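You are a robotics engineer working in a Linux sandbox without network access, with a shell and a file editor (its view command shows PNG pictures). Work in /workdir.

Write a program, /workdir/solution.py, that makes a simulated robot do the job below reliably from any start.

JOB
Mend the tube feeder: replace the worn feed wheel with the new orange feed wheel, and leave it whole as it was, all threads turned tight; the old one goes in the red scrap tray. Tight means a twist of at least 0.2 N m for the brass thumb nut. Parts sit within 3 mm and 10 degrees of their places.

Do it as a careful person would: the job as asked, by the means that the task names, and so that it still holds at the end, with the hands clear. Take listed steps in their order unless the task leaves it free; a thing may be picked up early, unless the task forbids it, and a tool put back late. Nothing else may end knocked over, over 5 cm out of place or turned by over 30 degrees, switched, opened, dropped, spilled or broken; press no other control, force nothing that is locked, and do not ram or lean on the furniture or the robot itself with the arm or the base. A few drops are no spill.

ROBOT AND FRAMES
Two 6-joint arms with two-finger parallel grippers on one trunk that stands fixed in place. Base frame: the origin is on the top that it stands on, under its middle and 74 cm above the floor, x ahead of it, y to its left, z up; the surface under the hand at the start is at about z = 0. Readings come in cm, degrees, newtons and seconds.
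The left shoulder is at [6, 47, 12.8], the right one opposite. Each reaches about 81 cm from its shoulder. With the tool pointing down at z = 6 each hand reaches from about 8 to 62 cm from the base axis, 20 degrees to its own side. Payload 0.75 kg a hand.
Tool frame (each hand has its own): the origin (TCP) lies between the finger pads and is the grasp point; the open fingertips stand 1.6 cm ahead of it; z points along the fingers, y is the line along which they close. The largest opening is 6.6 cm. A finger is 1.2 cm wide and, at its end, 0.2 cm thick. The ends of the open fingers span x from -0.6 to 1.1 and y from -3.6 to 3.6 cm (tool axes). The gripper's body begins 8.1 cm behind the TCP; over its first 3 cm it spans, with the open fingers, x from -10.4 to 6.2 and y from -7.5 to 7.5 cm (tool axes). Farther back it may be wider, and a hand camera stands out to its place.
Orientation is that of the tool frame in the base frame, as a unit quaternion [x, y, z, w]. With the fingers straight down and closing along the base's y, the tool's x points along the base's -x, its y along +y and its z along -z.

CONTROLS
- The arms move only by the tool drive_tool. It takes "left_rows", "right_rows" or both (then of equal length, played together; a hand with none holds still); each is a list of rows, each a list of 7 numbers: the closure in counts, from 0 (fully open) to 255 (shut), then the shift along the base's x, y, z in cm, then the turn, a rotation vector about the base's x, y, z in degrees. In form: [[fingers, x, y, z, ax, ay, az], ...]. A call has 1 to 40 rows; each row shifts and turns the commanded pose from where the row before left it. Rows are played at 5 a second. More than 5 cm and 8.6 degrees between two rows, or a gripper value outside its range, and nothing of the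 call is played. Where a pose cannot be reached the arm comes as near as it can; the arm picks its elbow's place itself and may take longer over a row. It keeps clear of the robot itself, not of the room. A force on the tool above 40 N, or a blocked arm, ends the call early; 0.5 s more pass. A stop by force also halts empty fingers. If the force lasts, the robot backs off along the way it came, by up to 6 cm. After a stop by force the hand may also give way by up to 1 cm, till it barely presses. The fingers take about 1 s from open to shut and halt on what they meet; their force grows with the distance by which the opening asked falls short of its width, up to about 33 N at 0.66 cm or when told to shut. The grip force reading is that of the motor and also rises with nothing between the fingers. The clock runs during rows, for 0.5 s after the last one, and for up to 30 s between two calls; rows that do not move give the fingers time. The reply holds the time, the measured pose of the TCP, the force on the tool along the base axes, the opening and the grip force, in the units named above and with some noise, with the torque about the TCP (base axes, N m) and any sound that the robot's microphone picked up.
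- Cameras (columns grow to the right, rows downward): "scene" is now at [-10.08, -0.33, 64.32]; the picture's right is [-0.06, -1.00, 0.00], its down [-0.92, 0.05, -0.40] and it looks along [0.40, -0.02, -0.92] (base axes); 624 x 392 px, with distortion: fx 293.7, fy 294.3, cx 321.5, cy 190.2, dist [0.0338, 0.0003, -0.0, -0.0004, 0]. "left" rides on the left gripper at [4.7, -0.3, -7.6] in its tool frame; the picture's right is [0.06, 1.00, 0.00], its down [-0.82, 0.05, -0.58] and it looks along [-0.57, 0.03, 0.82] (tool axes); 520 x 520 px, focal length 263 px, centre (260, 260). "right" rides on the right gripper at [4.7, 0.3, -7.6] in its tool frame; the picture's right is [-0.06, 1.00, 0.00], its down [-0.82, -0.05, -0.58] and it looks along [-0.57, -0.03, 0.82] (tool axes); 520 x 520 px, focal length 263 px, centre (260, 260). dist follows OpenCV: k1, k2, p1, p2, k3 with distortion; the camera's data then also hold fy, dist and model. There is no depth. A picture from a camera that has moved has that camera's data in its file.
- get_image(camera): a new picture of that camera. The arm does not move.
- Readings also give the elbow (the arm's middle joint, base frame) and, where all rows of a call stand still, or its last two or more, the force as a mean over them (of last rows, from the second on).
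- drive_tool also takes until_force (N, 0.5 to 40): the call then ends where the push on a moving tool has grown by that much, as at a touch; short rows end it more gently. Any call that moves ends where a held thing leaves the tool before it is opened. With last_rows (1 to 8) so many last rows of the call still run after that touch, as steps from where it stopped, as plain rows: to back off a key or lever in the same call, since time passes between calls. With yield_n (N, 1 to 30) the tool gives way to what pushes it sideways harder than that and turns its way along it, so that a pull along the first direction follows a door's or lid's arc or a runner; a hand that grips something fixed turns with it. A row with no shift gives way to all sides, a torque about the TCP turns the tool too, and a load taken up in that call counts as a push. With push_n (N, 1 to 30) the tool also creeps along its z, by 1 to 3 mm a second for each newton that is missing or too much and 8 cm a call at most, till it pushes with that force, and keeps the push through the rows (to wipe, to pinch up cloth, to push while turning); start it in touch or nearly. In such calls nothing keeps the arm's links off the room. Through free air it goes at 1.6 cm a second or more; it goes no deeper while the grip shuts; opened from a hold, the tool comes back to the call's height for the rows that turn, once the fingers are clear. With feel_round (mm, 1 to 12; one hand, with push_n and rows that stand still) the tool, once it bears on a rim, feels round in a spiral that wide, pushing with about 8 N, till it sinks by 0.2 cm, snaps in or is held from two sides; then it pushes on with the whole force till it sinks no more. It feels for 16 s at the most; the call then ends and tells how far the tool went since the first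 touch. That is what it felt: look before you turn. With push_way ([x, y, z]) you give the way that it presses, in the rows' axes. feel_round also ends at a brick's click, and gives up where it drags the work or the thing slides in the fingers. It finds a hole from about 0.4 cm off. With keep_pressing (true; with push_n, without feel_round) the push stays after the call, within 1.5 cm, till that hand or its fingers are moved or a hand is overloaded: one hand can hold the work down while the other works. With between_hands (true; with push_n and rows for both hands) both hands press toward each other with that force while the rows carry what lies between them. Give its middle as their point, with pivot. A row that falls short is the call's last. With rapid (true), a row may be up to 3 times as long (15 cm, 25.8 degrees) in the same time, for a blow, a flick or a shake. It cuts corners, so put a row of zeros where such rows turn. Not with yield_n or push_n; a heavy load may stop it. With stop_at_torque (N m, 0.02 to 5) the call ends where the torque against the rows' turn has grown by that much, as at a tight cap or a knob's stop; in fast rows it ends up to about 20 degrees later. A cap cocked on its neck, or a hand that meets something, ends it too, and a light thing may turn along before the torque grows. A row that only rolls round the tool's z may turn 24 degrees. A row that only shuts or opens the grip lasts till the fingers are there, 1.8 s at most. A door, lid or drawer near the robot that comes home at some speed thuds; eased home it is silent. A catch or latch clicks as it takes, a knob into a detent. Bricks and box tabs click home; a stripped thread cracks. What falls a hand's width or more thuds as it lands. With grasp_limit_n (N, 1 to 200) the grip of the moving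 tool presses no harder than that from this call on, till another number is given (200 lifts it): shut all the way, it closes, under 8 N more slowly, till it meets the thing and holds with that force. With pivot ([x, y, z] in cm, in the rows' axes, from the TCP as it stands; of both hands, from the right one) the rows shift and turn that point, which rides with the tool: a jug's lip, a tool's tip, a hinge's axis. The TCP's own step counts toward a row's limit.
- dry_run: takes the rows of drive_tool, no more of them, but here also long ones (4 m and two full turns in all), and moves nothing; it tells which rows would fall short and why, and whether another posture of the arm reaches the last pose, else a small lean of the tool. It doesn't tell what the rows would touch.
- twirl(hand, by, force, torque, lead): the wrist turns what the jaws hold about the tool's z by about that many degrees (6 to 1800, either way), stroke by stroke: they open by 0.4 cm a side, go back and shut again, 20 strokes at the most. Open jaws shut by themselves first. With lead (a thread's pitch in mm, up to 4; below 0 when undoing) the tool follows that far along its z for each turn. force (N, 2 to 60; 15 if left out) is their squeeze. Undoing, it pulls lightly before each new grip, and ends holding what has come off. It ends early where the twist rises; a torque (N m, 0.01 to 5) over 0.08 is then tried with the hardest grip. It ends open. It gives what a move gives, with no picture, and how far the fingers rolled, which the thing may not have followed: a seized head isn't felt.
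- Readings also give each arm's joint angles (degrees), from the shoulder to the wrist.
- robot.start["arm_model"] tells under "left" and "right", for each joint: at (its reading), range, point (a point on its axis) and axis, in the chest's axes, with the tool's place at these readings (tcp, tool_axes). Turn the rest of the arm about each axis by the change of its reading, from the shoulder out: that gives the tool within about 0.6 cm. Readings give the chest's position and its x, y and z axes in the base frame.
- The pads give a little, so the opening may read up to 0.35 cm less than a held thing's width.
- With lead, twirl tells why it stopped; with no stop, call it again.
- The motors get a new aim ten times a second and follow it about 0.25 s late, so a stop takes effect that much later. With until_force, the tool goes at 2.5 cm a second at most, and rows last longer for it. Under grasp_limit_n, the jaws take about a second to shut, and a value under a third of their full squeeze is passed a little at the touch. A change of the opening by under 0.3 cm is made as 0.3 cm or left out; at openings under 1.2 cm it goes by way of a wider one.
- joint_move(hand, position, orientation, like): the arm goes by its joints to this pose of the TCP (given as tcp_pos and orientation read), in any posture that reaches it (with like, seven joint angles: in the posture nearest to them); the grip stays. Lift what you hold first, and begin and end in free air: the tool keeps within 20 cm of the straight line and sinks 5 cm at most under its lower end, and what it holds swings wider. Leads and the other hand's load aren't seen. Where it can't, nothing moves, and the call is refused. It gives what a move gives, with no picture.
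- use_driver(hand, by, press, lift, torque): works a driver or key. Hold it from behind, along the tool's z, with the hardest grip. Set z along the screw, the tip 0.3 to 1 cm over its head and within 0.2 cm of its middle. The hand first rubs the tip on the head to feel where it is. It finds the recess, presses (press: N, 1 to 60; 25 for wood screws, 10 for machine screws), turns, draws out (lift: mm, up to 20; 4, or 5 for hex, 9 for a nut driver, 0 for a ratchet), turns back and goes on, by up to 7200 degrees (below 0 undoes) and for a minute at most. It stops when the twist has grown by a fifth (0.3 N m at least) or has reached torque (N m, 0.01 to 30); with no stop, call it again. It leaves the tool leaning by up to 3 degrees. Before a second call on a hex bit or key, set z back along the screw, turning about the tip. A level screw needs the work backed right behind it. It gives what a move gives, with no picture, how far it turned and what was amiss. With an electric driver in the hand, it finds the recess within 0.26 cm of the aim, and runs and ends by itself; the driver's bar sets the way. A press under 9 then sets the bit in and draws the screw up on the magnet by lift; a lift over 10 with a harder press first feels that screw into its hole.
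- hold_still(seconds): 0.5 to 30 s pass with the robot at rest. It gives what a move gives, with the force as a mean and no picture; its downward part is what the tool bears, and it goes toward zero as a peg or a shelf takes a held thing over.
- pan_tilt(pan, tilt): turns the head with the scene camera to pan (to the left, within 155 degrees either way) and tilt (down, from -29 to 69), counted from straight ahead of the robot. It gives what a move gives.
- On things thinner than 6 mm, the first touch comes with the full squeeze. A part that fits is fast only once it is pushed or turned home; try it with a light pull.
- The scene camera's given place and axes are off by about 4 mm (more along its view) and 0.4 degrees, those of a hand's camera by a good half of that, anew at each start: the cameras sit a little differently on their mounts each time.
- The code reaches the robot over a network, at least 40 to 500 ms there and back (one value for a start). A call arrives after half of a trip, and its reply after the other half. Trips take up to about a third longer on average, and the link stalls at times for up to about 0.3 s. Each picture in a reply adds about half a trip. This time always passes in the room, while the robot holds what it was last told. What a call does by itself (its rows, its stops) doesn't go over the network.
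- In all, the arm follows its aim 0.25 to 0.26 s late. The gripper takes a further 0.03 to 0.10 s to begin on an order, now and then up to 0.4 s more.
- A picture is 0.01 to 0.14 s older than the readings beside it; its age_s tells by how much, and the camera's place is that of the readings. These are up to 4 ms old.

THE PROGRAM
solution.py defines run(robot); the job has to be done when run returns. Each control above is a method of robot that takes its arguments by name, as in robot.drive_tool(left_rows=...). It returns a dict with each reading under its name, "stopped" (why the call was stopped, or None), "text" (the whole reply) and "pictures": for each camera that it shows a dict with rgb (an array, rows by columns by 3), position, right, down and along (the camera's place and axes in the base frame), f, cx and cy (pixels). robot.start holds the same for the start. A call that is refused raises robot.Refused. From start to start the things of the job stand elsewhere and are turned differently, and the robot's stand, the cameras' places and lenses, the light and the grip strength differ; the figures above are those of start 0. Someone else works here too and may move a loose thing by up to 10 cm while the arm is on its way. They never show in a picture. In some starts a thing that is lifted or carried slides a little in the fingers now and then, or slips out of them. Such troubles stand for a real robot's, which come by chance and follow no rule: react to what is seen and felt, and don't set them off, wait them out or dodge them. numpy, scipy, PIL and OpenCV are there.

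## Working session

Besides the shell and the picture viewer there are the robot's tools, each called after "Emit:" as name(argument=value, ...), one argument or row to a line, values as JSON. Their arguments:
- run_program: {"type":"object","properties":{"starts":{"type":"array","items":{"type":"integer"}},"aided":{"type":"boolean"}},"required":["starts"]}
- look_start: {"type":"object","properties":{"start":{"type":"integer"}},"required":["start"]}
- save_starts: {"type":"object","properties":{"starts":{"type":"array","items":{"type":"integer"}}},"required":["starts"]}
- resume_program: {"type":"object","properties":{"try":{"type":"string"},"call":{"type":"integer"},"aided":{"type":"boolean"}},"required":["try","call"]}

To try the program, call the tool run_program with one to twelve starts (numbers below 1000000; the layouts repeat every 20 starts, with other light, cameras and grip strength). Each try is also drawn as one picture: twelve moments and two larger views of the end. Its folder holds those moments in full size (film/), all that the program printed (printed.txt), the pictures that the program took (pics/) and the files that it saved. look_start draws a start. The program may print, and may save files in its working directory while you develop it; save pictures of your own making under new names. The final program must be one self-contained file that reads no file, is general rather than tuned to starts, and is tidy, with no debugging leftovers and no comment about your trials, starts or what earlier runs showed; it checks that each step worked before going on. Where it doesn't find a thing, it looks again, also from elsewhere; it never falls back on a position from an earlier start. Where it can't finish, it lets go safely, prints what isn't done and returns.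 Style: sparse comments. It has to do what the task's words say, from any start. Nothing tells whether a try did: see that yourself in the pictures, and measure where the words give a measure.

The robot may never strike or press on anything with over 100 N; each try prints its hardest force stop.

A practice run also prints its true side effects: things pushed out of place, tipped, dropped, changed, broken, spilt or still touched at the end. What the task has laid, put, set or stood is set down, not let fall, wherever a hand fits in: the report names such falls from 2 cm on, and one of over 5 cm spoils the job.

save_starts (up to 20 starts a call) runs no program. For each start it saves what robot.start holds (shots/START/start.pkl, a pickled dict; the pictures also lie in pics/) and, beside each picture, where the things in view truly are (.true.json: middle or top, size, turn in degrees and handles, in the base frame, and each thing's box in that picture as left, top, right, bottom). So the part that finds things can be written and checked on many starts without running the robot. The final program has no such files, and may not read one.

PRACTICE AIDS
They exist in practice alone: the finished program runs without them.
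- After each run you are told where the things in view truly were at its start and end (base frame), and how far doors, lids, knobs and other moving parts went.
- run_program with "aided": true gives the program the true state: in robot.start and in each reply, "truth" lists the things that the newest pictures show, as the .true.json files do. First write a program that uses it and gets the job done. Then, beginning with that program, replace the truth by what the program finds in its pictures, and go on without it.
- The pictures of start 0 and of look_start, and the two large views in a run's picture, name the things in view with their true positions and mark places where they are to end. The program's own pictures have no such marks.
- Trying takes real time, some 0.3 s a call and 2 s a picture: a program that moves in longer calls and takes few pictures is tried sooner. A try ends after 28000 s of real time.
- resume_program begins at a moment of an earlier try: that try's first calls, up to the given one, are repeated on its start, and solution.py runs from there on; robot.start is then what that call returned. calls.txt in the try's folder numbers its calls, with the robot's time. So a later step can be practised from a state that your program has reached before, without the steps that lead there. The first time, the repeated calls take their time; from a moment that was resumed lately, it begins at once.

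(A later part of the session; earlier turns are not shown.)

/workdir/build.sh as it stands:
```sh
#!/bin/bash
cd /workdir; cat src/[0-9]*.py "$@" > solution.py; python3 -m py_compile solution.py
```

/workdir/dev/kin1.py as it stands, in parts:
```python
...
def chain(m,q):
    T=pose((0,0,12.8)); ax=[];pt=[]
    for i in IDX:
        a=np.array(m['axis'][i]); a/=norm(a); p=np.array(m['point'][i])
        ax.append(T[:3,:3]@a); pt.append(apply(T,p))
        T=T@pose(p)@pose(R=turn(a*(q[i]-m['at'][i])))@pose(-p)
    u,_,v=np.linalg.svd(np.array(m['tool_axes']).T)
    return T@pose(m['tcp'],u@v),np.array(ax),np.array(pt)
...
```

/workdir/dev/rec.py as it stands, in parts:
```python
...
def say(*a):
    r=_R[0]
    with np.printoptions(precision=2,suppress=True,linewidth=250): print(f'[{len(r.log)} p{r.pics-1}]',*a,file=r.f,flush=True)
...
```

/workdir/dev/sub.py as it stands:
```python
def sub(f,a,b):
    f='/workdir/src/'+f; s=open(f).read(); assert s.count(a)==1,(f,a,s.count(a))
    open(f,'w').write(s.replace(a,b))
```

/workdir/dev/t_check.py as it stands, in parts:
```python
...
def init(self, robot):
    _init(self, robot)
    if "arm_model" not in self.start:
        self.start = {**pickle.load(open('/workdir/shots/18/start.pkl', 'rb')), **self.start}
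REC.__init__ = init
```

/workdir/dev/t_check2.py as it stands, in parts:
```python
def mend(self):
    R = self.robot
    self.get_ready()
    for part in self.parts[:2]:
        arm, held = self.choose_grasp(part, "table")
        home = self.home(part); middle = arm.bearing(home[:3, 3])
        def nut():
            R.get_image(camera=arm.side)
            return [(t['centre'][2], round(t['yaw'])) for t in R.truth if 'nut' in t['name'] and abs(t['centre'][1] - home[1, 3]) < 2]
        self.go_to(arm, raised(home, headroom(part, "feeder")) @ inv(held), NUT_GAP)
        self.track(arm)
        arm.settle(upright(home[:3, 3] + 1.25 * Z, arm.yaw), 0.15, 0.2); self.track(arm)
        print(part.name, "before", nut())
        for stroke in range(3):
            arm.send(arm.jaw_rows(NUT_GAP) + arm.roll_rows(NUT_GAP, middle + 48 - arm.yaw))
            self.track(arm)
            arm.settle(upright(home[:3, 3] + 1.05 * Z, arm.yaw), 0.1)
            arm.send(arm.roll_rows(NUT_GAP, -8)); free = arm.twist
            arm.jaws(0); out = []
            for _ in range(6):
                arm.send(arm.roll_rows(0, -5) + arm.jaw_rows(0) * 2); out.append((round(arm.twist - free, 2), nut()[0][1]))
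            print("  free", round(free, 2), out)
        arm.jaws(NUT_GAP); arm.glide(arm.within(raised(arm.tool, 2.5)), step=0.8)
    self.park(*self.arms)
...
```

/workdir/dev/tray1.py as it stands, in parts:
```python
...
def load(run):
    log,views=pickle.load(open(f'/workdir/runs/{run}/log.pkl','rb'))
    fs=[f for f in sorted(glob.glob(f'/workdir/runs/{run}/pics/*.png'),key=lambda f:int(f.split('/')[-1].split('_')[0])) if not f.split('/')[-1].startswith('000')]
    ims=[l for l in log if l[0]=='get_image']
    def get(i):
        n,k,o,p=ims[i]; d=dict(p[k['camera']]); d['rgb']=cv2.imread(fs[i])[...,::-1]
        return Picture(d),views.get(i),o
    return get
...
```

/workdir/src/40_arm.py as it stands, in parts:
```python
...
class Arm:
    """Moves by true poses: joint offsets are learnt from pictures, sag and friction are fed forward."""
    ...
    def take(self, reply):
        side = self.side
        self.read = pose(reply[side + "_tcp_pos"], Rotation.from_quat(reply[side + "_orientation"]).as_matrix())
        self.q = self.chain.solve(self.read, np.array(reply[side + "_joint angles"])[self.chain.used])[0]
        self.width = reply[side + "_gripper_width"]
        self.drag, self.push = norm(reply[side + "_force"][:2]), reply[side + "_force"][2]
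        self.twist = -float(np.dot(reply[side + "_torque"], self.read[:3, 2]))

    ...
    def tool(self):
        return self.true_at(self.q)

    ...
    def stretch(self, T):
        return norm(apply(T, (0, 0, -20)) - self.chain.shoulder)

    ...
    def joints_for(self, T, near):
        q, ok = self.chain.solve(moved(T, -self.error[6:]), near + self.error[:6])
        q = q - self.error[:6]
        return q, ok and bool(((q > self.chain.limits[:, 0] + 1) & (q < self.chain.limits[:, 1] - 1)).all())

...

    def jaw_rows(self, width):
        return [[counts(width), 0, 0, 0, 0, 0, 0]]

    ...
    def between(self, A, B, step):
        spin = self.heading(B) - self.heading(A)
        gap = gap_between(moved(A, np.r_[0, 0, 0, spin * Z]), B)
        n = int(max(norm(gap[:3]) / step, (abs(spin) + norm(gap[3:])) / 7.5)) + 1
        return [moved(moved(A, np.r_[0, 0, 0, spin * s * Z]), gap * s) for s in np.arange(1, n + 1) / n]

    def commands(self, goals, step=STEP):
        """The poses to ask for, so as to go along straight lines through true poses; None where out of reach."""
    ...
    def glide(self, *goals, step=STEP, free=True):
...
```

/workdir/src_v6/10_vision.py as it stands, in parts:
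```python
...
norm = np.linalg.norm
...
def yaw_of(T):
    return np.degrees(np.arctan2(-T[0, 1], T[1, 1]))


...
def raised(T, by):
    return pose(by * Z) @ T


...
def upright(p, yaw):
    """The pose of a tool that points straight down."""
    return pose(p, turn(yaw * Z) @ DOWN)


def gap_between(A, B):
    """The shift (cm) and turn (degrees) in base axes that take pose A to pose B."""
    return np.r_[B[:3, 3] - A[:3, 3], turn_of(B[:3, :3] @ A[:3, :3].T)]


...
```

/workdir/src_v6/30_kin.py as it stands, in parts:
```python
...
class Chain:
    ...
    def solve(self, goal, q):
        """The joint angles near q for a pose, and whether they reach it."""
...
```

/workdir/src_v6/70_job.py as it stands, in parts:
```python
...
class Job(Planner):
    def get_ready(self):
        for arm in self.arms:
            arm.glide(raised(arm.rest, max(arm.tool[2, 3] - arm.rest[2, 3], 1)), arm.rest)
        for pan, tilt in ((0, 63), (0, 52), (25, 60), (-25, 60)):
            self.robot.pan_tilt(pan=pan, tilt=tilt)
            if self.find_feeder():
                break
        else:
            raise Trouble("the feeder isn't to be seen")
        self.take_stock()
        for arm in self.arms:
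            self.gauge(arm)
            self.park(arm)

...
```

```bash
cd /workdir; cat > /tmp/d.py <<'E'
import glob,pickle,types
exec(''.join(open(f).read() for f in sorted(glob.glob('/workdir/src/[1-4]*.py'))))
np.set_printoptions(precision=2,suppress=True,linewidth=200)
rows=[]
for d in sorted(glob.glob('/workdir/shots/*/start.pkl'),key=lambda d:int(d.split('/')[-2])):
    s=pickle.load(open(d,'rb')); n=int(d.split('/')[-2])
    for side in ('left','right'):
        a=Arm(types.SimpleNamespace(start=s),side)
        P=a.commands([raised(a.rest, max(a.tool[2, 3] - a.rest[2, 3], 1)), a.rest])
        rows.append((s[side+'_joint angles'][3],n,side,a.q.round(1),a.sag,a.aim[:3,3],a.read[:3,3],round(a.stretch(a.tool),1),P is not None and gap_between(a.aim,P[0]),P is not None and gap_between(a.rest,P[-1])))
rows.sort(key=lambda r:r[0])
for r in rows[:9]+rows[-2:]: print(*r)
s=pickle.load(open('/workdir/shots/125/start.pkl','rb')); a=Arm(types.SimpleNamespace(start=s),'left'); print(a.chain.limits.T); q=a.q
for T in a.between(a.tool,raised(a.rest,1),2.5)[:4]:
    q,ok=a.joints_for(T,q); print(T[:3,3],q,ok)
print(s['text'][:1500])
E
python3 /tmp/d.py
```

```text
9.8 125 left [ 62.8  44.8  10.6   0.2 125.4  62.4] [ 0.04  0.63 -2.87 -0.11  1.42  0.43] [28.7   2.81 27.69] [28.75  2.7  26.96] 60.6 False False
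17.0 225 left [ 62.7  41.8  16.6   0.1 122.9  62.2] [ 0.03 -1.01  0.26 -0.09 -0.58  0.44] [28.68  3.04 27.68] [28.71  2.97 26.92] 60.5 [-0.53  2.6   0.28 -0.28 -0.27  0.07] [-0.21  0.27  0.19 -1.03 -1.24  0.43]
34.3 211 right [ 62.3  32.2  34.4   0.  114.6  61.8] [-0.01 -0.55 -0.67  0.03 -0.07  0.46] [28.37 -4.41 27.69] [28.38 -4.39 26.91] 59.4 [-0.55 -2.61  0.3   0.31 -0.23 -0.07] [-0.1  -0.14  0.52  1.1  -1.11 -0.47]
35.3 5 left [ 62.   31.8  35.2   0.1 114.4  61.6] [ 0.03 -0.63 -0.53 -0.07 -0.18  0.46] [28.47  4.59 27.71] [28.48  4.57 26.93] 59.3 [-0.55  2.61  0.29 -0.29 -0.27  0.07] [-0.09  0.16  0.48 -1.05 -1.22  0.44]
37.5 214 left [ 61.9  30.6  37.3   0.1 113.5  61.4] [ 0.   -0.76 -0.3  -0.01 -0.37  0.46] [28.46  4.93 27.66] [28.47  4.92 26.89] 59.0 [-0.57  2.6   0.28 -0.3  -0.26  0.07] [-0.12  0.17  0.4  -1.17 -1.26  0.46]
37.8 202 left [ 62.   30.4  37.6   0.  113.3  61.5] [-0.02 -0.54 -0.68  0.04 -0.06  0.46] [28.4   4.92 27.7 ] [28.41  4.91 26.92] 59.0 [-0.56  2.58  0.3  -0.31 -0.22  0.07] [-0.1   0.13  0.53 -1.11 -1.11  0.47]
41.3 102 left [ 61.7  28.1  41.6   0.1 111.7  61.2] [ 0.02 -0.6  -0.57 -0.06 -0.16  0.46] [28.29  5.54 27.67] [28.29  5.54 26.9 ] 58.5 [-0.55  2.55  0.28 -0.29 -0.27  0.07] [-0.09  0.16  0.49 -1.06 -1.22  0.45]
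41.5 7 left [ 61.7  28.1  41.7   0.1 111.6  61.2] [ 0.02 -0.6  -0.57 -0.06 -0.16  0.46] [28.31  5.56 27.65] [28.31  5.56 26.88] 58.5 [-0.55  2.54  0.29 -0.29 -0.27  0.07] [-0.09  0.16  0.49 -1.06 -1.22  0.45]
41.7 227 left [ 61.7  28.2  41.4   0.  111.8  61.2] [ 0.   -0.73 -0.36 -0.   -0.34  0.46] [28.3   5.55 27.64] [28.3   5.55 26.87] 58.5 [-0.56  2.55  0.28 -0.31 -0.25  0.07] [-0.11  0.16  0.43 -1.17 -1.25  0.46]
91.9 206 left [ 28.5 -16.   92.   -0.  104.9  28.3] [-0.02 -0.29 -0.94  0.02  0.31  0.1 ] [29.09 34.48 31.16] [29.09 34.48 30.55] 46.2 [-2.59  0.17  0.06 -0.31 -0.31 -0.01] [-0.16  0.06  0.58 -0.78 -0.92  0.02]
92.2 1 right [14.2 -9.4 92.2 -0.  98.1 14.1] [-0.02 -0.23 -1.03  0.03  0.42  0.1 ] [ 35.55 -39.52  27.86] [ 35.47 -39.54  27.21] 46.1 [-2.52  0.71  0.1   0.2  -0.27  0.02] [-0.15 -0.07  0.61  0.69 -0.88 -0.09]
[[-175. -104.    2. -175. -105. -175.]
 [ 175.   70.  178.  175.  126.  175.]]
[28.11  5.03 26.95] [ 62.18  57.57 -17.76   0.18 140.98  61.85] False
[27.49  7.34 26.95] [ 61.52  62.08 -29.68   0.19 148.32  61.24] False
[26.86  9.64 26.95] [ 60.79  65.08 -38.74   0.2  154.32  60.56] False
[26.24 11.95 26.96] [ 59.97  67.25 -46.3    0.22 159.66  59.8 ] False
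time_s: 0.0
left_tcp_pos: [28.75, 2.7, 26.96]
left_orientation: [0.004, 1.0, 0.006, -0.004]
left_force: [0.5, -1.3, -0.3]
left_torque: [0.05, -0.02, 0.03]
left_gripper_width: 6.59
left_grip_force: 0.0
left_joint angles: [62.8, 45.2, 0.0, 9.8, 0.1, 125.9, 62.3]
left_elbow: [17.7, 24.28, 29.69]
right_tcp_pos: [29.52, -29.77, 31.87]
right_orientation: [0.0, 1.0, -0.006, -0.007]
right_force: [0.8, -0.4, -0.5]
right_torque: [0.02, 0.04, 0.04]
right_gripper_width: 6.59
right_grip_force: 0.1
right_joint angles: [36.3, -9.8, 0.0, 83.4, 0.0, 107.5, 36.2]
right_elbow: [6.59, -46.6, 43.4]
chest position: [-0.01, 0.01, 12.8]
chest axes: [[1.0, -0.0002, 0.0], [0.0002, 1.0, 0.0], [0.0, 0.0, 1.0]]
head pan, tilt: [-23.9, 68.8]
```

```bash
cd /workdir; python3 - <<'E'
exec(open('/workdir/dev/sub.py').read())
sub('40_arm.py','''    def jaw_rows(self, width):
''','''    def bend(self):
        """Draw in an arm at full stretch by its joints, as its elbow could go either way from there."""
        way = (self.chain.shoulder - self.read[:3, 3]) * (1, 1, 0)
        self.aim = upright(self.read[:3, 3] + 6 * way / norm(way) + Z, yaw_of(self.read))
        like = np.zeros(7)
        like[self.chain.used] = self.chain.solve(self.aim, self.q + (0, -25, 50, 0, -25, 0))[0]
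        self.take(self.robot.joint_move(hand=self.side, position=self.aim[:3, 3].tolist(), like=like.tolist(),
                                        orientation=Rotation.from_matrix(self.aim[:3, :3]).as_quat().tolist()))
        self.sag = self.chain.solve(self.aim, self.q)[0] - self.q
        say("bend", like, self.q, self.sag, gap_between(self.aim, self.read))

    def jaw_rows(self, width):
''')
sub('70_job.py','''        for arm in self.arms:
            arm.glide(raised(arm.rest, max(''','''        for arm in self.arms:
            if arm.stretch(arm.tool) > arm.REACH:
                arm.bend()
            arm.glide(raised(arm.rest, max(''')
E
cat > dev/t_ready.py <<'E'
def mend(self):
    self.get_ready(); print("ready", [(a.sag.round(2), gap_between(a.rest, a.tool).round(2)) for a in self.arms])
Job.mend = mend; Job.report = lambda self: None
E
./build.sh dev/rec.py dev/t_ready.py
```

```text
(no output)
```

Emit:
run_program(
  starts=[125,225],
)

```text
start 125: the program ran to its end; ended at 39 s after 24 calls; force stops 0; side effects: none; picture: runs/051_start125/film.png
truly, at the start (base frame, cm): orange feed wheel middle [16.9, 3.9, 1.0], turned 175.0 degrees; orange feed wheel middle [28.0, -7.3, 6.6], turned -90.0 degrees; bearing bridge middle [28.0, -5.0, 9.8], turned -90.0 degrees; brass thumb nut middle [28.0, 3.0, 11.3], turned -90.0 degrees; brass thumb nut middle [28.0, -13.0, 11.3], turned -90.0 degrees; worn feed wheel middle [28.0, -2.7, 6.6], turned -90.0 degrees; scrap top [30.0, -32.0, 0.4], turned -90.0 degrees; red scrap tray middle [30.0, -32.0, 1.5], turned -90.0 degrees; leaflet middle [54.8, -18.7, 13.3], turned -91.0 degrees
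truly, at the end (base frame, cm): orange feed wheel middle [16.9, 3.9, 1.0], turned 175.0 degrees; orange feed wheel middle [28.0, -7.3, 6.6], turned -90.0 degrees; bearing bridge middle [28.0, -5.0, 9.8], turned -90.0 degrees; brass thumb nut middle [28.0, 3.0, 11.3], turned -90.0 degrees; brass thumb nut middle [28.0, -13.0, 11.3], turned -90.0 degrees; worn feed wheel middle [28.0, -2.7, 6.6], turned -90.0 degrees; scrap top [30.0, -32.0, 0.4], turned -90.0 degrees; red scrap tray middle [30.0, -32.0, 1.5], turned -90.0 degrees; leaflet middle [54.8, -18.7, 13.3], turned -91.0 degrees
ready [(array([-0.28, -0.87, -0.08, -0.01,  0.09, -0.31]), array([-0.56,  0.29,  0.21, -0.74, -0.61, -0.13])), (array([-0.62, -0.75, -0.5 ,  0.07,  0.07, -0.31]), array([-0.29, -0.08,  0.09,  0.29, -0.46,  0.42]))]

start 225: the program ran to its end; ended at 42 s after 24 calls; force stops 0; side effects: none; picture: runs/051_start225/film.png
truly, at the start (base frame, cm): orange feed wheel middle [16.9, 3.9, 1.0], turned 175.0 degrees; orange feed wheel middle [28.0, -7.3, 6.6], turned -90.0 degrees; bearing bridge middle [28.0, -5.0, 9.8], turned -90.0 degrees; brass thumb nut middle [28.0, 3.0, 11.3], turned -90.0 degrees; brass thumb nut middle [28.0, -13.0, 11.3], turned -90.0 degrees; worn feed wheel middle [28.0, -2.7, 6.6], turned -90.0 degrees; scrap top [30.0, -32.0, 0.4], turned -90.0 degrees; red scrap tray middle [30.0, -32.0, 1.5], turned -90.0 degrees; leaflet middle [54.8, -18.7, 13.3], turned -91.0 degrees
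truly, at the end (base frame, cm): orange feed wheel middle [16.9, 3.9, 1.0], turned 175.0 degrees; orange feed wheel middle [28.0, -7.3, 6.6], turned -90.0 degrees; bearing bridge middle [28.0, -5.0, 9.8], turned -90.0 degrees; brass thumb nut middle [28.0, 3.0, 11.3], turned -90.0 degrees; brass thumb nut middle [28.0, -13.0, 11.3], turned -90.0 degrees; worn feed wheel middle [28.0, -2.7, 6.6], turned -90.0 degrees; scrap top [30.0, -32.0, 0.4], turned -90.0 degrees; red scrap tray middle [30.0, -32.0, 1.5], turned -90.0 degrees; leaflet middle [54.8, -18.7, 13.3], turned -91.0 degrees
ready [(array([-0.08, -0.99, -0.57,  0.02,  0.39, -0.36]), array([-0.33,  0.29,  0.28, -0.7 , -0.9 , -0.26])), (array([-0.41,  0.06, -0.67, -0.07,  0.4 ,  0.09]), array([-0.08,  0.04, -0.07,  0.08, -0.4 ,  0.09]))]
```

```bash
cd /workdir; cp final_v7.py solution.py; grep -h "bend\|look\|mount\|STOP\|Trace" runs/051_start*/log.txt runs/050_start*/log.txt 2>/dev/null| cut -c1-220; ls runs | tail -4
```

```text
[1 p-1] bend [ 62.81  18.24   0.    55.31   0.04 106.47  62.31] [ 62.88  19.89  55.49   0.23 106.28  62.55] [-0.06 -1.65 -0.19 -0.19  0.19 -0.23] [ 0.1  -0.45 -1.36  1.38  0.91  0.12]
[7 p2] mount left 0.95 [-0.14 -0.17  0.04 -0.03  0.01 -0.09]
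[10 p3] look left True 0.92 454 [-0.41  0.99  0.23  0.26  3.04  0.01] at [-0.52  5.99 19.12] 0 
[13 p4] look left True 0.88 392 [-0.07 -0.05 -0.01  0.01 -0.13  0.02] at [-0.07  4.12 16.11] -50 
[16 p5] mount right 0.93 [-0.19  0.15 -0.37 -0.    0.02  0.1 ]
[19 p6] look right True 0.91 466 [-0.69 -0.4   0.18  0.56  3.8   1.12] at [-0.6  -5.15 18.6 ] 0 
[22 p7] look right True 0.87 398 [ 0.01  0.07  0.03 -0.04 -0.09 -0.08] at [-0.15 -4.06 16.29] 50 
[1 p-1] bend [ 62.7   17.52   0.    56.48   0.04 106.02  62.2 ] [ 62.76  19.15  56.55   0.22 105.96  62.32] [-0.07 -1.63 -0.07 -0.19  0.06 -0.12] [ 0.09 -0.42 -1.28  1.38  0.91  0.01]
[7 p2] mount left 0.91 [ 0.21 -0.18 -0.11  0.02 -0.06 -0.2 ]
[10 p3] look left True 0.9 462 [0.44 0.49 0.24 0.29 2.67 0.02] at [ 0.37  5.56 19.09] 0 
[13 p4] look left True 0.89 405 [-0.04 -0.05  0.   -0.18  0.14  0.12] at [-0.11  3.95 16.59] -50 
[16 p5] mount right 0.94 [-0.09 -0.1  -0.47  0.01 -0.01  0.15]
[19 p6] look right True 0.89 412 [ 0.15 -0.85  0.16  0.76  3.63  1.06] at [ 0.33 -5.78 17.92] 0 
[22 p7] look right True 0.81 382 [-0.04  0.01 -0.03 -0.01  0.1  -0.02] at [-0.22 -4.06 16.2 ] 50 
049_start134
049_start135
051_start125
051_start225
```

```bash
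cd /workdir; tail -1 runs/049_start127/calls.txt; sed -e 's#shots/18/#shots/7/#' -e 's/self.parts\[:2\]/self.parts[:1]/' -e 's/range(3)/range(2)/' dev/t_check.py > dev/t_check2.py; ./build.sh dev/rec.py dev/t_check2.py
```

```text
699 1190.8 s drive_tool
```

Emit:
resume_program(
  try="049_start127",
  call=699,
  aided=true,
)

```text
start 127: the program ran to its end; ended at 1298 s after 79 calls; force stops 0; side effects: none; picture: runs/052_start127/film.png
truly, at the start (base frame, cm): orange feed wheel middle [26.3, 29.2, 1.0], turned -11.0 degrees; orange feed wheel middle [28.0, -7.3, 6.6], turned -90.0 degrees; bearing bridge middle [28.0, -5.0, 9.8], turned -90.0 degrees; brass thumb nut middle [28.0, 3.0, 11.3], turned -90.0 degrees; brass thumb nut middle [28.0, -13.0, 11.3], turned -90.0 degrees; worn feed wheel middle [28.0, -2.7, 6.6], turned -90.0 degrees; scrap top [30.0, -32.0, 0.4], turned -90.0 degrees; red scrap tray middle [30.0, -32.0, 1.5], turned -90.0 degrees; leaflet middle [63.2, -2.2, 13.3], turned -73.0 degrees
truly, at the end (base frame, cm): orange feed wheel middle [28.0, -2.7, 6.6], turned -90.0 degrees; orange feed wheel middle [28.0, -7.3, 6.6], turned -90.0 degrees; bearing bridge middle [28.0, -5.0, 9.8], turned -90.0 degrees; brass thumb nut middle [28.0, 3.0, 11.3], turned 101.0 degrees; brass thumb nut middle [28.0, -13.0, 11.3], turned 51.0 degrees; worn feed wheel middle [30.1, -32.1, 1.4], turned -150.0 degrees; scrap top [30.0, -32.0, 0.4], turned -90.0 degrees; red scrap tray middle [30.0, -32.0, 1.5], turned -90.0 degrees
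left thumb nut before [(11.3, 106)]
  free 0.08 [(0.34, 106), (0.25, 106), (0.33, 105), (0.28, 105), (0.13, 105), (0.49, 103)]
  free 0.05 [(0.28, 102), (0.26, 102), (0.32, 102), (0.32, 102), (0.25, 101), (0.31, 101)]
```

```bash
cd /workdir; python3 dev/final.py /workdir/final_v8.py; cp final_v8.py solution.py; python3 -m py_compile solution.py; diff final_v7.py final_v8.py
```

```text
unused local tray_edges eye
unused local leaflet_edges eye
2048 lines; over 120: 0 over 130: 0 longest 120
890a891,900
>     def bend(self):
>         """Draw in an arm at full stretch by its joints, as its elbow could go either way from there."""
>         way = (self.chain.shoulder - self.read[:3, 3]) * (1, 1, 0)
>         self.aim = upright(self.read[:3, 3] + 6 * way / norm(way) + Z, yaw_of(self.read))
>         like = np.zeros(7)
>         like[self.chain.used] = self.chain.solve(self.aim, self.q + (0, -25, 50, 0, -25, 0))[0]
>         self.take(self.robot.joint_move(hand=self.side, position=self.aim[:3, 3].tolist(), like=like.tolist(),
>                                         orientation=Rotation.from_matrix(self.aim[:3, :3]).as_quat().tolist()))
>         self.sag = self.chain.solve(self.aim, self.q)[0] - self.q
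> 
1618a1629,1630
>             if arm.stretch(arm.tool) > arm.REACH:
>                 arm.bend()
```

Emit:
run_program(
  starts=[125,136,137,138,139,140,141,142,143,144,145,146],
)

```text
start 125: the program ran to its end; ended at 891 s after 629 calls; force stops 0; side effects: none; picture: runs/053_start125/film.png
truly, at the start (base frame, cm): orange feed wheel middle [16.9, 3.9, 1.0], turned 175.0 degrees; orange feed wheel middle [28.0, -7.3, 6.6], turned -90.0 degrees; bearing bridge middle [28.0, -5.0, 9.8], turned -90.0 degrees; brass thumb nut middle [28.0, 3.0, 11.3], turned -90.0 degrees; brass thumb nut middle [28.0, -13.0, 11.3], turned -90.0 degrees; worn feed wheel middle [28.0, -2.7, 6.6], turned -90.0 degrees; scrap top [30.0, -32.0, 0.4], turned -90.0 degrees; red scrap tray middle [30.0, -32.0, 1.5], turned -90.0 degrees; leaflet middle [54.8, -18.7, 13.3], turned -91.0 degrees
truly, at the end (base frame, cm): orange feed wheel middle [28.0, -2.7, 6.6], turned 89.0 degrees; orange feed wheel middle [28.0, -7.3, 6.6], turned -90.0 degrees; bearing bridge middle [28.0, -5.0, 9.8], turned -90.0 degrees; brass thumb nut middle [28.0, 3.0, 11.3], turned 62.0 degrees; brass thumb nut middle [28.0, -13.0, 11.3], turned 10.0 degrees; worn feed wheel middle [30.0, -32.1, 1.4], turned -150.0 degrees; scrap top [30.0, -32.0, 0.4], turned -90.0 degrees; red scrap tray middle [30.0, -32.0, 1.5], turned -90.0 degrees; leaflet middle [54.8, -18.7, 13.3], turned -91.0 degrees
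The feeder is mended.

start 136: the program ran to its end; ended at 901 s after 619 calls; force stops 0; side effects: none; picture: runs/053_start136/film.png
truly, at the start (base frame, cm): orange feed wheel middle [35.8, 23.8, 1.0], turned -43.0 degrees; orange feed wheel middle [23.0, -2.3, 6.6], turned -90.0 degrees; bearing bridge middle [23.0, 0.0, 9.8], turned -90.0 degrees; brass thumb nut middle [23.0, 8.0, 11.3], turned -90.0 degrees; brass thumb nut middle [23.0, -8.0, 11.3], turned -90.0 degrees; worn feed wheel middle [23.0, 2.3, 6.6], turned -90.0 degrees; scrap top [25.0, -27.0, 0.4], turned -90.0 degrees; leaflet middle [46.3, -10.7, 13.3], turned -83.0 degrees; red scrap tray middle [25.0, -27.0, 1.5], turned -90.0 degrees
truly, at the end (base frame, cm): orange feed wheel middle [23.0, 2.3, 6.6], turned -90.0 degrees; orange feed wheel middle [23.0, -2.3, 6.6], turned -90.0 degrees; bearing bridge middle [23.0, 0.0, 9.8], turned -90.0 degrees; brass thumb nut middle [23.0, 8.0, 11.3], turned 49.0 degrees; brass thumb nut middle [23.0, -8.0, 11.3], turned 47.0 degrees; worn feed wheel middle [25.0, -27.1, 1.4], turned -135.0 degrees; scrap top [25.0, -27.0, 0.4], turned -90.0 degrees; red scrap tray middle [25.0, -27.0, 1.5], turned -90.0 degrees; leaflet middle [46.3, -10.7, 13.3], turned -83.0 degrees
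The feeder is mended.

start 137: the program ran to its end; ended at 1073 s after 679 calls; force stops 0; side effects: none; picture: runs/053_start137/film.png
truly, at the start (base frame, cm): orange feed wheel middle [20.0, 3.2, 1.0], turned 149.0 degrees; black spacer middle [33.0, 7.3, 8.4], turned -90.0 degrees; orange feed wheel middle [33.0, 2.7, 6.6], turned -90.0 degrees; black spacer middle [33.0, 2.7, 8.4], turned -90.0 degrees; bearing bridge middle [33.0, 5.0, 9.8], turned -90.0 degrees; brass thumb nut middle [33.0, 13.0, 11.3], turned -90.0 degrees; brass thumb nut middle [33.0, -3.0, 11.3], turned -90.0 degrees; worn feed wheel middle [33.0, 7.3, 6.6], turned -90.0 degrees; scrap top [35.0, -22.0, 0.4], turned -90.0 degrees; red scrap tray middle [35.0, -22.0, 1.5], turned -90.0 degrees; leaflet middle [58.3, 12.7, 13.3], turned -82.0 degrees
truly, at the end (base frame, cm): orange feed wheel middle [33.0, 7.3, 6.6], turned 150.0 degrees; black spacer middle [33.0, 7.3, 8.4], turned -90.0 degrees; orange feed wheel middle [33.0, 2.7, 6.6], turned -90.0 degrees; black spacer middle [33.0, 2.7, 8.4], turned -90.0 degrees; bearing bridge middle [33.0, 5.0, 9.8], turned -90.0 degrees; brass thumb nut middle [33.0, 13.0, 11.3], turned 30.0 degrees; brass thumb nut middle [33.0, -3.0, 11.3], turned 39.0 degrees; worn feed wheel middle [35.5, -21.6, 1.4], turned -135.0 degrees; scrap top [35.0, -22.0, 0.4], turned -90.0 degrees; red scrap tray middle [35.0, -22.0, 1.5], turned -90.0 degrees
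The feeder is mended.

start 138: the program ran to its end; ended at 1138 s after 719 calls; force stops 0; side effects: none; picture: runs/053_start138/film.png
truly, at the start (base frame, cm): orange feed wheel middle [22.8, 7.0, 1.0], turned 22.0 degrees; orange feed wheel middle [33.0, 7.7, 6.6], turned -90.0 degrees; bearing bridge middle [33.0, 10.0, 9.8], turned -90.0 degrees; brass thumb nut middle [33.0, 18.0, 11.3], turned -90.0 degrees; brass thumb nut middle [33.0, 2.0, 11.3], turned -90.0 degrees; worn feed wheel middle [33.0, 12.3, 6.6], turned -90.0 degrees; scrap top [35.0, -17.0, 0.4], turned -90.0 degrees; red scrap tray middle [35.0, -17.0, 1.5], turned -90.0 degrees; leaflet middle [64.2, 17.4, 13.3], turned -105.0 degrees
truly, at the end (base frame, cm): orange feed wheel middle [33.0, 12.3, 6.6], turned 89.0 degrees; orange feed wheel middle [33.0, 7.7, 6.6], turned -90.0 degrees; bearing bridge middle [33.0, 10.0, 9.8], turned -90.0 degrees; brass thumb nut middle [33.0, 18.0, 11.3], turned 51.0 degrees; brass thumb nut middle [33.0, 2.0, 11.3], turned 41.0 degrees; worn feed wheel middle [35.2, -16.8, 1.4], turned -120.0 degrees; scrap top [35.0, -17.0, 0.4], turned -90.0 degrees; red scrap tray middle [35.0, -17.0, 1.5], turned -90.0 degrees
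The feeder is mended.

start 139: the program ran to its end; ended at 947 s after 637 calls; force stops 0; side effects: none; picture: runs/053_start139/film.png
truly, at the start (base frame, cm): orange feed wheel middle [14.0, -10.1, 1.0], turned -168.0 degrees; orange feed wheel middle [23.0, -7.3, 6.6], turned -90.0 degrees; bearing bridge middle [23.0, -5.0, 9.8], turned -90.0 degrees; brass thumb nut middle [23.0, 3.0, 11.3], turned -90.0 degrees; brass thumb nut middle [23.0, -13.0, 11.3], turned -90.0 degrees; worn feed wheel middle [23.0, -2.7, 6.6], turned -90.0 degrees; scrap top [25.0, -32.0, 0.4], turned -90.0 degrees; red scrap tray middle [25.0, -32.0, 1.5], turned -90.0 degrees; leaflet middle [56.2, -13.0, 13.3], turned -94.0 degrees
truly, at the end (base frame, cm): orange feed wheel middle [23.0, -2.7, 6.6], turned 89.0 degrees; orange feed wheel middle [23.0, -7.3, 6.6], turned -90.0 degrees; bearing bridge middle [23.0, -5.0, 9.8], turned -90.0 degrees; brass thumb nut middle [23.0, 3.0, 11.3], turned 57.0 degrees; brass thumb nut middle [23.0, -13.0, 11.3], turned 51.0 degrees; worn feed wheel middle [25.1, -31.9, 1.4], turned -135.0 degrees; scrap top [25.0, -32.0, 0.4], turned -90.0 degrees; red scrap tray middle [25.0, -32.0, 1.5], turned -90.0 degrees
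The feeder is mended.

start 140: the program ran to its end; ended at 987 s after 602 calls; force stops 0; side effects: none; picture: runs/053_start140/film.png
truly, at the start (base frame, cm): orange feed wheel middle [9.6, -1.2, 1.0], turned -19.0 degrees; orange feed wheel middle [18.0, 2.7, 6.6], turned -90.0 degrees; bearing bridge middle [18.0, 5.0, 9.8], turned -90.0 degrees; brass thumb nut middle [18.0, 13.0, 11.3], turned -90.0 degrees; brass thumb nut middle [18.0, -3.0, 11.3], turned -90.0 degrees; worn feed wheel middle [18.0, 7.3, 6.6], turned -90.0 degrees; scrap top [20.0, -22.0, 0.4], turned -90.0 degrees; leaflet middle [41.6, 17.4, 13.3], turned -75.0 degrees; red scrap tray middle [20.0, -22.0, 1.5], turned -90.0 degrees
truly, at the end (base frame, cm): orange feed wheel middle [18.0, 7.3, 6.6], turned -90.0 degrees; orange feed wheel middle [18.0, 2.7, 6.6], turned -90.0 degrees; bearing bridge middle [18.0, 5.0, 9.8], turned -90.0 degrees; brass thumb nut middle [18.0, 13.0, 11.3], turned 54.0 degrees; brass thumb nut middle [18.0, -3.0, 11.3], turned 49.0 degrees; worn feed wheel middle [20.1, -21.9, 1.4], turned -120.0 degrees; scrap top [20.0, -22.0, 0.4], turned -90.0 degrees; red scrap tray middle [20.0, -22.0, 1.5], turned -90.0 degrees; leaflet middle [41.6, 17.4, 13.3], turned -75.0 degrees
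The feeder is mended.

start 141: the program ran to its end; ended at 984 s after 675 calls; force stops 0; side effects: none; picture: runs/053_start141/film.png
truly, at the start (base frame, cm): orange feed wheel middle [16.0, 2.3, 1.0], turned -108.0 degrees; orange feed wheel middle [33.0, -12.3, 6.6], turned -90.0 degrees; bearing bridge middle [33.0, -10.0, 9.8], turned -90.0 degrees; brass thumb nut middle [33.0, -2.0, 11.3], turned -90.0 degrees; brass thumb nut middle [33.0, -18.0, 11.3], turned -90.0 degrees; worn feed wheel middle [33.0, -7.7, 6.6], turned -90.0 degrees; scrap top [35.0, -37.0, 0.4], turned -90.0 degrees; red scrap tray middle [35.0, -37.0, 1.5], turned -90.0 degrees; leaflet middle [53.5, -9.1, 13.3], turned -88.0 degrees
truly, at the end (base frame, cm): orange feed wheel middle [33.0, -7.7, 6.6], turned -92.0 degrees; black spacer middle [33.0, -7.7, 8.4], turned -60.0 degrees; orange feed wheel middle [33.0, -12.3, 6.6], turned -90.0 degrees; black spacer middle [33.0, -12.3, 8.4], turned -90.0 degrees; bearing bridge middle [33.0, -10.0, 9.8], turned -90.0 degrees; brass thumb nut middle [33.0, -2.0, 11.3], turned 52.0 degrees; brass thumb nut middle [33.0, -18.0, 11.3], turned 47.0 degrees; worn feed wheel middle [35.0, -37.0, 1.4], turned -166.0 degrees; scrap top [35.0, -37.0, 0.4], turned -90.0 degrees; red scrap tray middle [35.0, -37.0, 1.5], turned -90.0 degrees
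The feeder is mended.

start 142: the program ran to its end; ended at 1014 s after 648 calls; force stops 0; side effects: none; picture: runs/053_start142/film.png
truly, at the start (base frame, cm): orange feed wheel middle [10.1, 21.9, 1.0], turned 2.0 degrees; orange feed wheel middle [13.0, -2.3, 6.6], turned -90.0 degrees; bearing bridge middle [13.0, 0.0, 9.8], turned -90.0 degrees; brass thumb nut middle [13.0, 8.0, 11.3], turned -90.0 degrees; brass thumb nut middle [13.0, -8.0, 11.3], turned -90.0 degrees; worn feed wheel middle [13.0, 2.3, 6.6], turned -90.0 degrees; scrap top [15.0, -27.0, 0.4], turned -90.0 degrees; leaflet middle [46.8, -11.6, 13.3], turned -103.0 degrees; red scrap tray middle [15.0, -27.0, 1.5], turned -90.0 degrees
truly, at the end (base frame, cm): orange feed wheel middle [13.0, 2.3, 6.6], turned -30.0 degrees; orange feed wheel middle [13.0, -2.3, 6.6], turned -90.0 degrees; bearing bridge middle [13.0, 0.0, 9.8], turned -90.0 degrees; brass thumb nut middle [13.0, 8.0, 11.3], turned 78.0 degrees; brass thumb nut middle [13.0, -8.0, 11.3], turned 98.0 degrees; worn feed wheel middle [15.2, -26.9, 1.4], turned -120.0 degrees; scrap top [15.0, -27.0, 0.4], turned -90.0 degrees; red scrap tray middle [15.0, -27.0, 1.5], turned -90.0 degrees; leaflet middle [46.8, -11.6, 13.3], turned -103.0 degrees
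The feeder is mended.

start 143: the program ran to its end; ended at 1036 s after 678 calls; force stops 0; side effects: none; picture: runs/053_start143/film.png
truly, at the start (base frame, cm): orange feed wheel middle [36.3, 23.2, 1.0], turned 163.0 degrees; orange feed wheel middle [23.0, 2.7, 6.6], turned -90.0 degrees; bearing bridge middle [23.0, 5.0, 9.8], turned -90.0 degrees; brass thumb nut middle [23.0, 13.0, 11.3], turned -90.0 degrees; brass thumb nut middle [23.0, -3.0, 11.3], turned -90.0 degrees; worn feed wheel middle [23.0, 7.3, 6.6], turned -90.0 degrees; scrap top [25.0, -22.0, 0.4], turned -90.0 degrees; red scrap tray middle [25.0, -22.0, 1.5], turned -90.0 degrees; leaflet middle [55.1, -5.3, 13.3], turned -69.0 degrees
truly, at the end (base frame, cm): orange feed wheel middle [23.0, 7.3, 6.6], turned 90.0 degrees; orange feed wheel middle [23.0, 2.7, 6.6], turned -90.0 degrees; bearing bridge middle [23.0, 5.0, 9.8], turned -90.0 degrees; brass thumb nut middle [23.0, 13.0, 11.3], turned 66.0 degrees; brass thumb nut middle [23.0, -3.0, 11.3], turned 51.0 degrees; worn feed wheel middle [25.2, -21.9, 1.4], turned -120.0 degrees; scrap top [25.0, -22.0, 0.4], turned -90.0 degrees; red scrap tray middle [25.0, -22.0, 1.5], turned -90.0 degrees
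Trying the bridge again: it slipped out of the fingers.
The feeder is mended.

start 144: the program ran to its end; ended at 921 s after 633 calls; force stops 0; side effects: none; picture: runs/053_start144/film.png
truly, at the start (base frame, cm): orange feed wheel middle [12.6, 0.5, 1.0], turned -32.0 degrees; orange feed wheel middle [23.0, 2.7, 6.6], turned -90.0 degrees; bearing bridge middle [23.0, 5.0, 9.8], turned -90.0 degrees; brass thumb nut middle [23.0, 13.0, 11.3], turned -90.0 degrees; brass thumb nut middle [23.0, -3.0, 11.3], turned -90.0 degrees; worn feed wheel middle [23.0, 7.3, 6.6], turned -90.0 degrees; scrap top [25.0, -22.0, 0.4], turned -90.0 degrees; leaflet middle [49.8, 13.2, 13.3], turned -106.0 degrees; red scrap tray middle [25.0, -22.0, 1.5], turned -90.0 degrees
truly, at the end (base frame, cm): orange feed wheel middle [23.0, 7.3, 6.6], turned 31.0 degrees; orange feed wheel middle [23.0, 2.7, 6.6], turned -90.0 degrees; bearing bridge middle [23.0, 5.0, 9.8], turned -90.0 degrees; brass thumb nut middle [23.0, 13.0, 11.3], turned 61.0 degrees; brass thumb nut middle [23.0, -3.0, 11.3], turned -13.0 degrees; worn feed wheel middle [25.2, -21.9, 1.4], turned -120.0 degrees; scrap top [25.0, -22.0, 0.4], turned -90.0 degrees; red scrap tray middle [25.0, -22.0, 1.5], turned -90.0 degrees; leaflet middle [49.8, 13.2, 13.3], turned -106.0 degrees
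The feeder is mended.

start 145: the program ran to its end; ended at 980 s after 622 calls; force stops 0; side effects: none; picture: runs/053_start145/film.png
truly, at the start (base frame, cm): orange feed wheel middle [16.9, 3.9, 1.0], turned 175.0 degrees; orange feed wheel middle [28.0, -7.3, 6.6], turned -90.0 degrees; bearing bridge middle [28.0, -5.0, 9.8], turned -90.0 degrees; brass thumb nut middle [28.0, 3.0, 11.3], turned -90.0 degrees; brass thumb nut middle [28.0, -13.0, 11.3], turned -90.0 degrees; worn feed wheel middle [28.0, -2.7, 6.6], turned -90.0 degrees; scrap top [30.0, -32.0, 0.4], turned -90.0 degrees; red scrap tray middle [30.0, -32.0, 1.5], turned -90.0 degrees; leaflet middle [54.8, -18.7, 13.3], turned -91.0 degrees
truly, at the end (base frame, cm): orange feed wheel middle [28.0, -2.7, 6.6], turned 91.0 degrees; orange feed wheel middle [28.0, -7.3, 6.6], turned -90.0 degrees; bearing bridge middle [28.0, -5.0, 9.8], turned -90.0 degrees; brass thumb nut middle [28.0, 3.0, 11.3], turned 62.0 degrees; brass thumb nut middle [28.0, -13.0, 11.3], turned 51.0 degrees; worn feed wheel middle [30.2, -32.0, 1.4], turned -150.0 degrees; scrap top [30.0, -32.0, 0.4], turned -90.0 degrees; red scrap tray middle [30.0, -32.0, 1.5], turned -90.0 degrees; leaflet middle [54.8, -18.7, 13.3], turned -91.0 degrees
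The feeder is mended.

start 146: the program ran to its end; ended at 960 s after 605 calls; force stops 0; side effects: none; picture: runs/053_start146/film.png
truly, at the start (base frame, cm): orange feed wheel middle [3.7, 30.9, 1.0], turned -66.0 degrees; orange feed wheel middle [13.0, 7.7, 6.6], turned -90.0 degrees; bearing bridge middle [13.0, 10.0, 9.8], turned -90.0 degrees; brass thumb nut middle [13.0, 18.0, 11.3], turned -90.0 degrees; brass thumb nut middle [13.0, 2.0, 11.3], turned -90.0 degrees; worn feed wheel middle [13.0, 12.3, 6.6], turned -90.0 degrees; scrap top [15.0, -17.0, 0.4], turned -90.0 degrees; leaflet middle [34.9, 13.4, 13.3], turned -84.0 degrees
truly, at the end (base frame, cm): orange feed wheel middle [13.0, 12.3, 6.6], turned -90.0 degrees; orange feed wheel middle [13.0, 7.7, 6.6], turned -90.0 degrees; bearing bridge middle [13.0, 10.0, 9.8], turned -90.0 degrees; brass thumb nut middle [13.0, 18.0, 11.3], turned 52.0 degrees; brass thumb nut middle [13.0, 2.0, 11.3], turned 53.0 degrees; worn feed wheel middle [15.1, -16.8, 1.4], turned -90.0 degrees; scrap top [15.0, -17.0, 0.4], turned -90.0 degrees; leaflet middle [34.9, 13.4, 13.3], turned -84.0 degrees; red scrap tray middle [15.0, -17.0, 1.5], turned -90.0 degrees
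The feeder is mended.
```

```bash
cd /workdir; cmp solution.py final_v8.py && cmp solution.py runs/053_start146/solution.py && echo final-in-place; grep -nE "say\(|REC|open\(|truth|pickle|TODO" solution.py; grep -nE "#" solution.py | grep -v -- "-----" | cut -c1-150; grep -n "print(" solution.py | cut -c1-150; tail -14 solution.py
```

```text
final-in-place
338:# The feeder's frame: origin on the table under its middle, y along the bridge, the motor toward +x.
451:# The leaflet's frame: origin in the middle of its lower edge, y along that edge; it leans toward +x.
464:# How well a pixel suits a thing, from its log colour against the table's: redder, yellower, lighter.
1383:    if shape is BRIDGE and shape.span(held) < shape.width:  # held by its faces: set down aslant, it tips flat
1669:                print(f"Going on without the {part.name}: {trouble}.")
1686:                print(f"Trying the {part.name} again: {trouble}.")
2035:            print(f"Not done: the {part.name} is not {'in the tray' if part.shape is WORN else 'fitted'}.")
2036:        print("The feeder is mended." if self.parts and not left else "The job is not done.")
2044:        print(f"Stopped: {trouble}.")
        for part in left:
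            print(f"Not done: the {part.name} is not {'in the tray' if part.shape is WORN else 'fitted'}.")
        print("The feeder is mended." if self.parts and not left else "The job is not done.")


def run(robot):
    job = Job(robot)
    try:
        job.mend()
    except Exception as trouble:
        print(f"Stopped: {trouble}.")
        if job.parts:
            job.get_clear()
    job.report()
```

View /workdir/runs/053_start143/film.png

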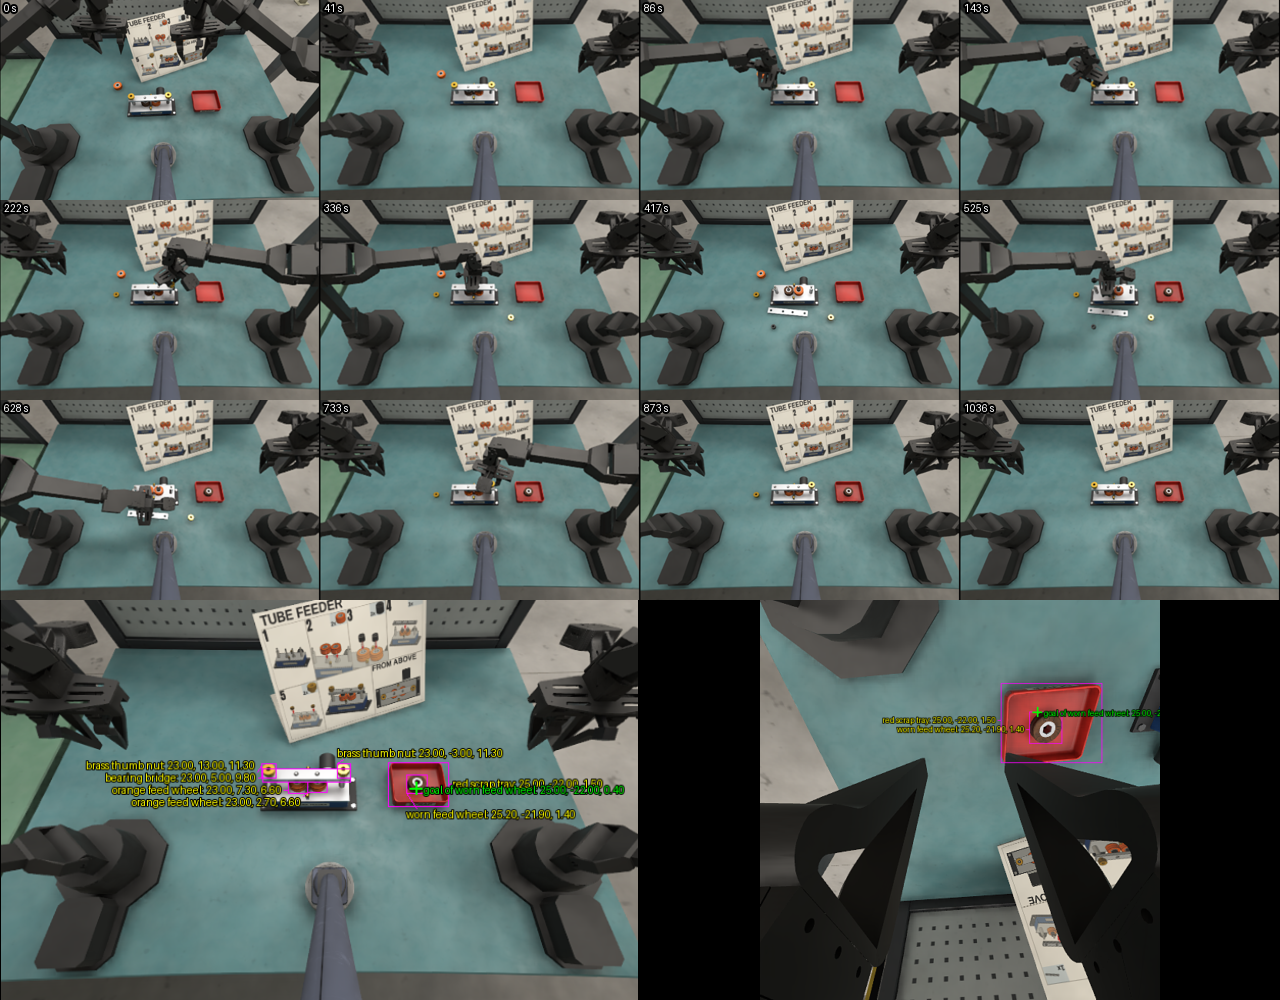

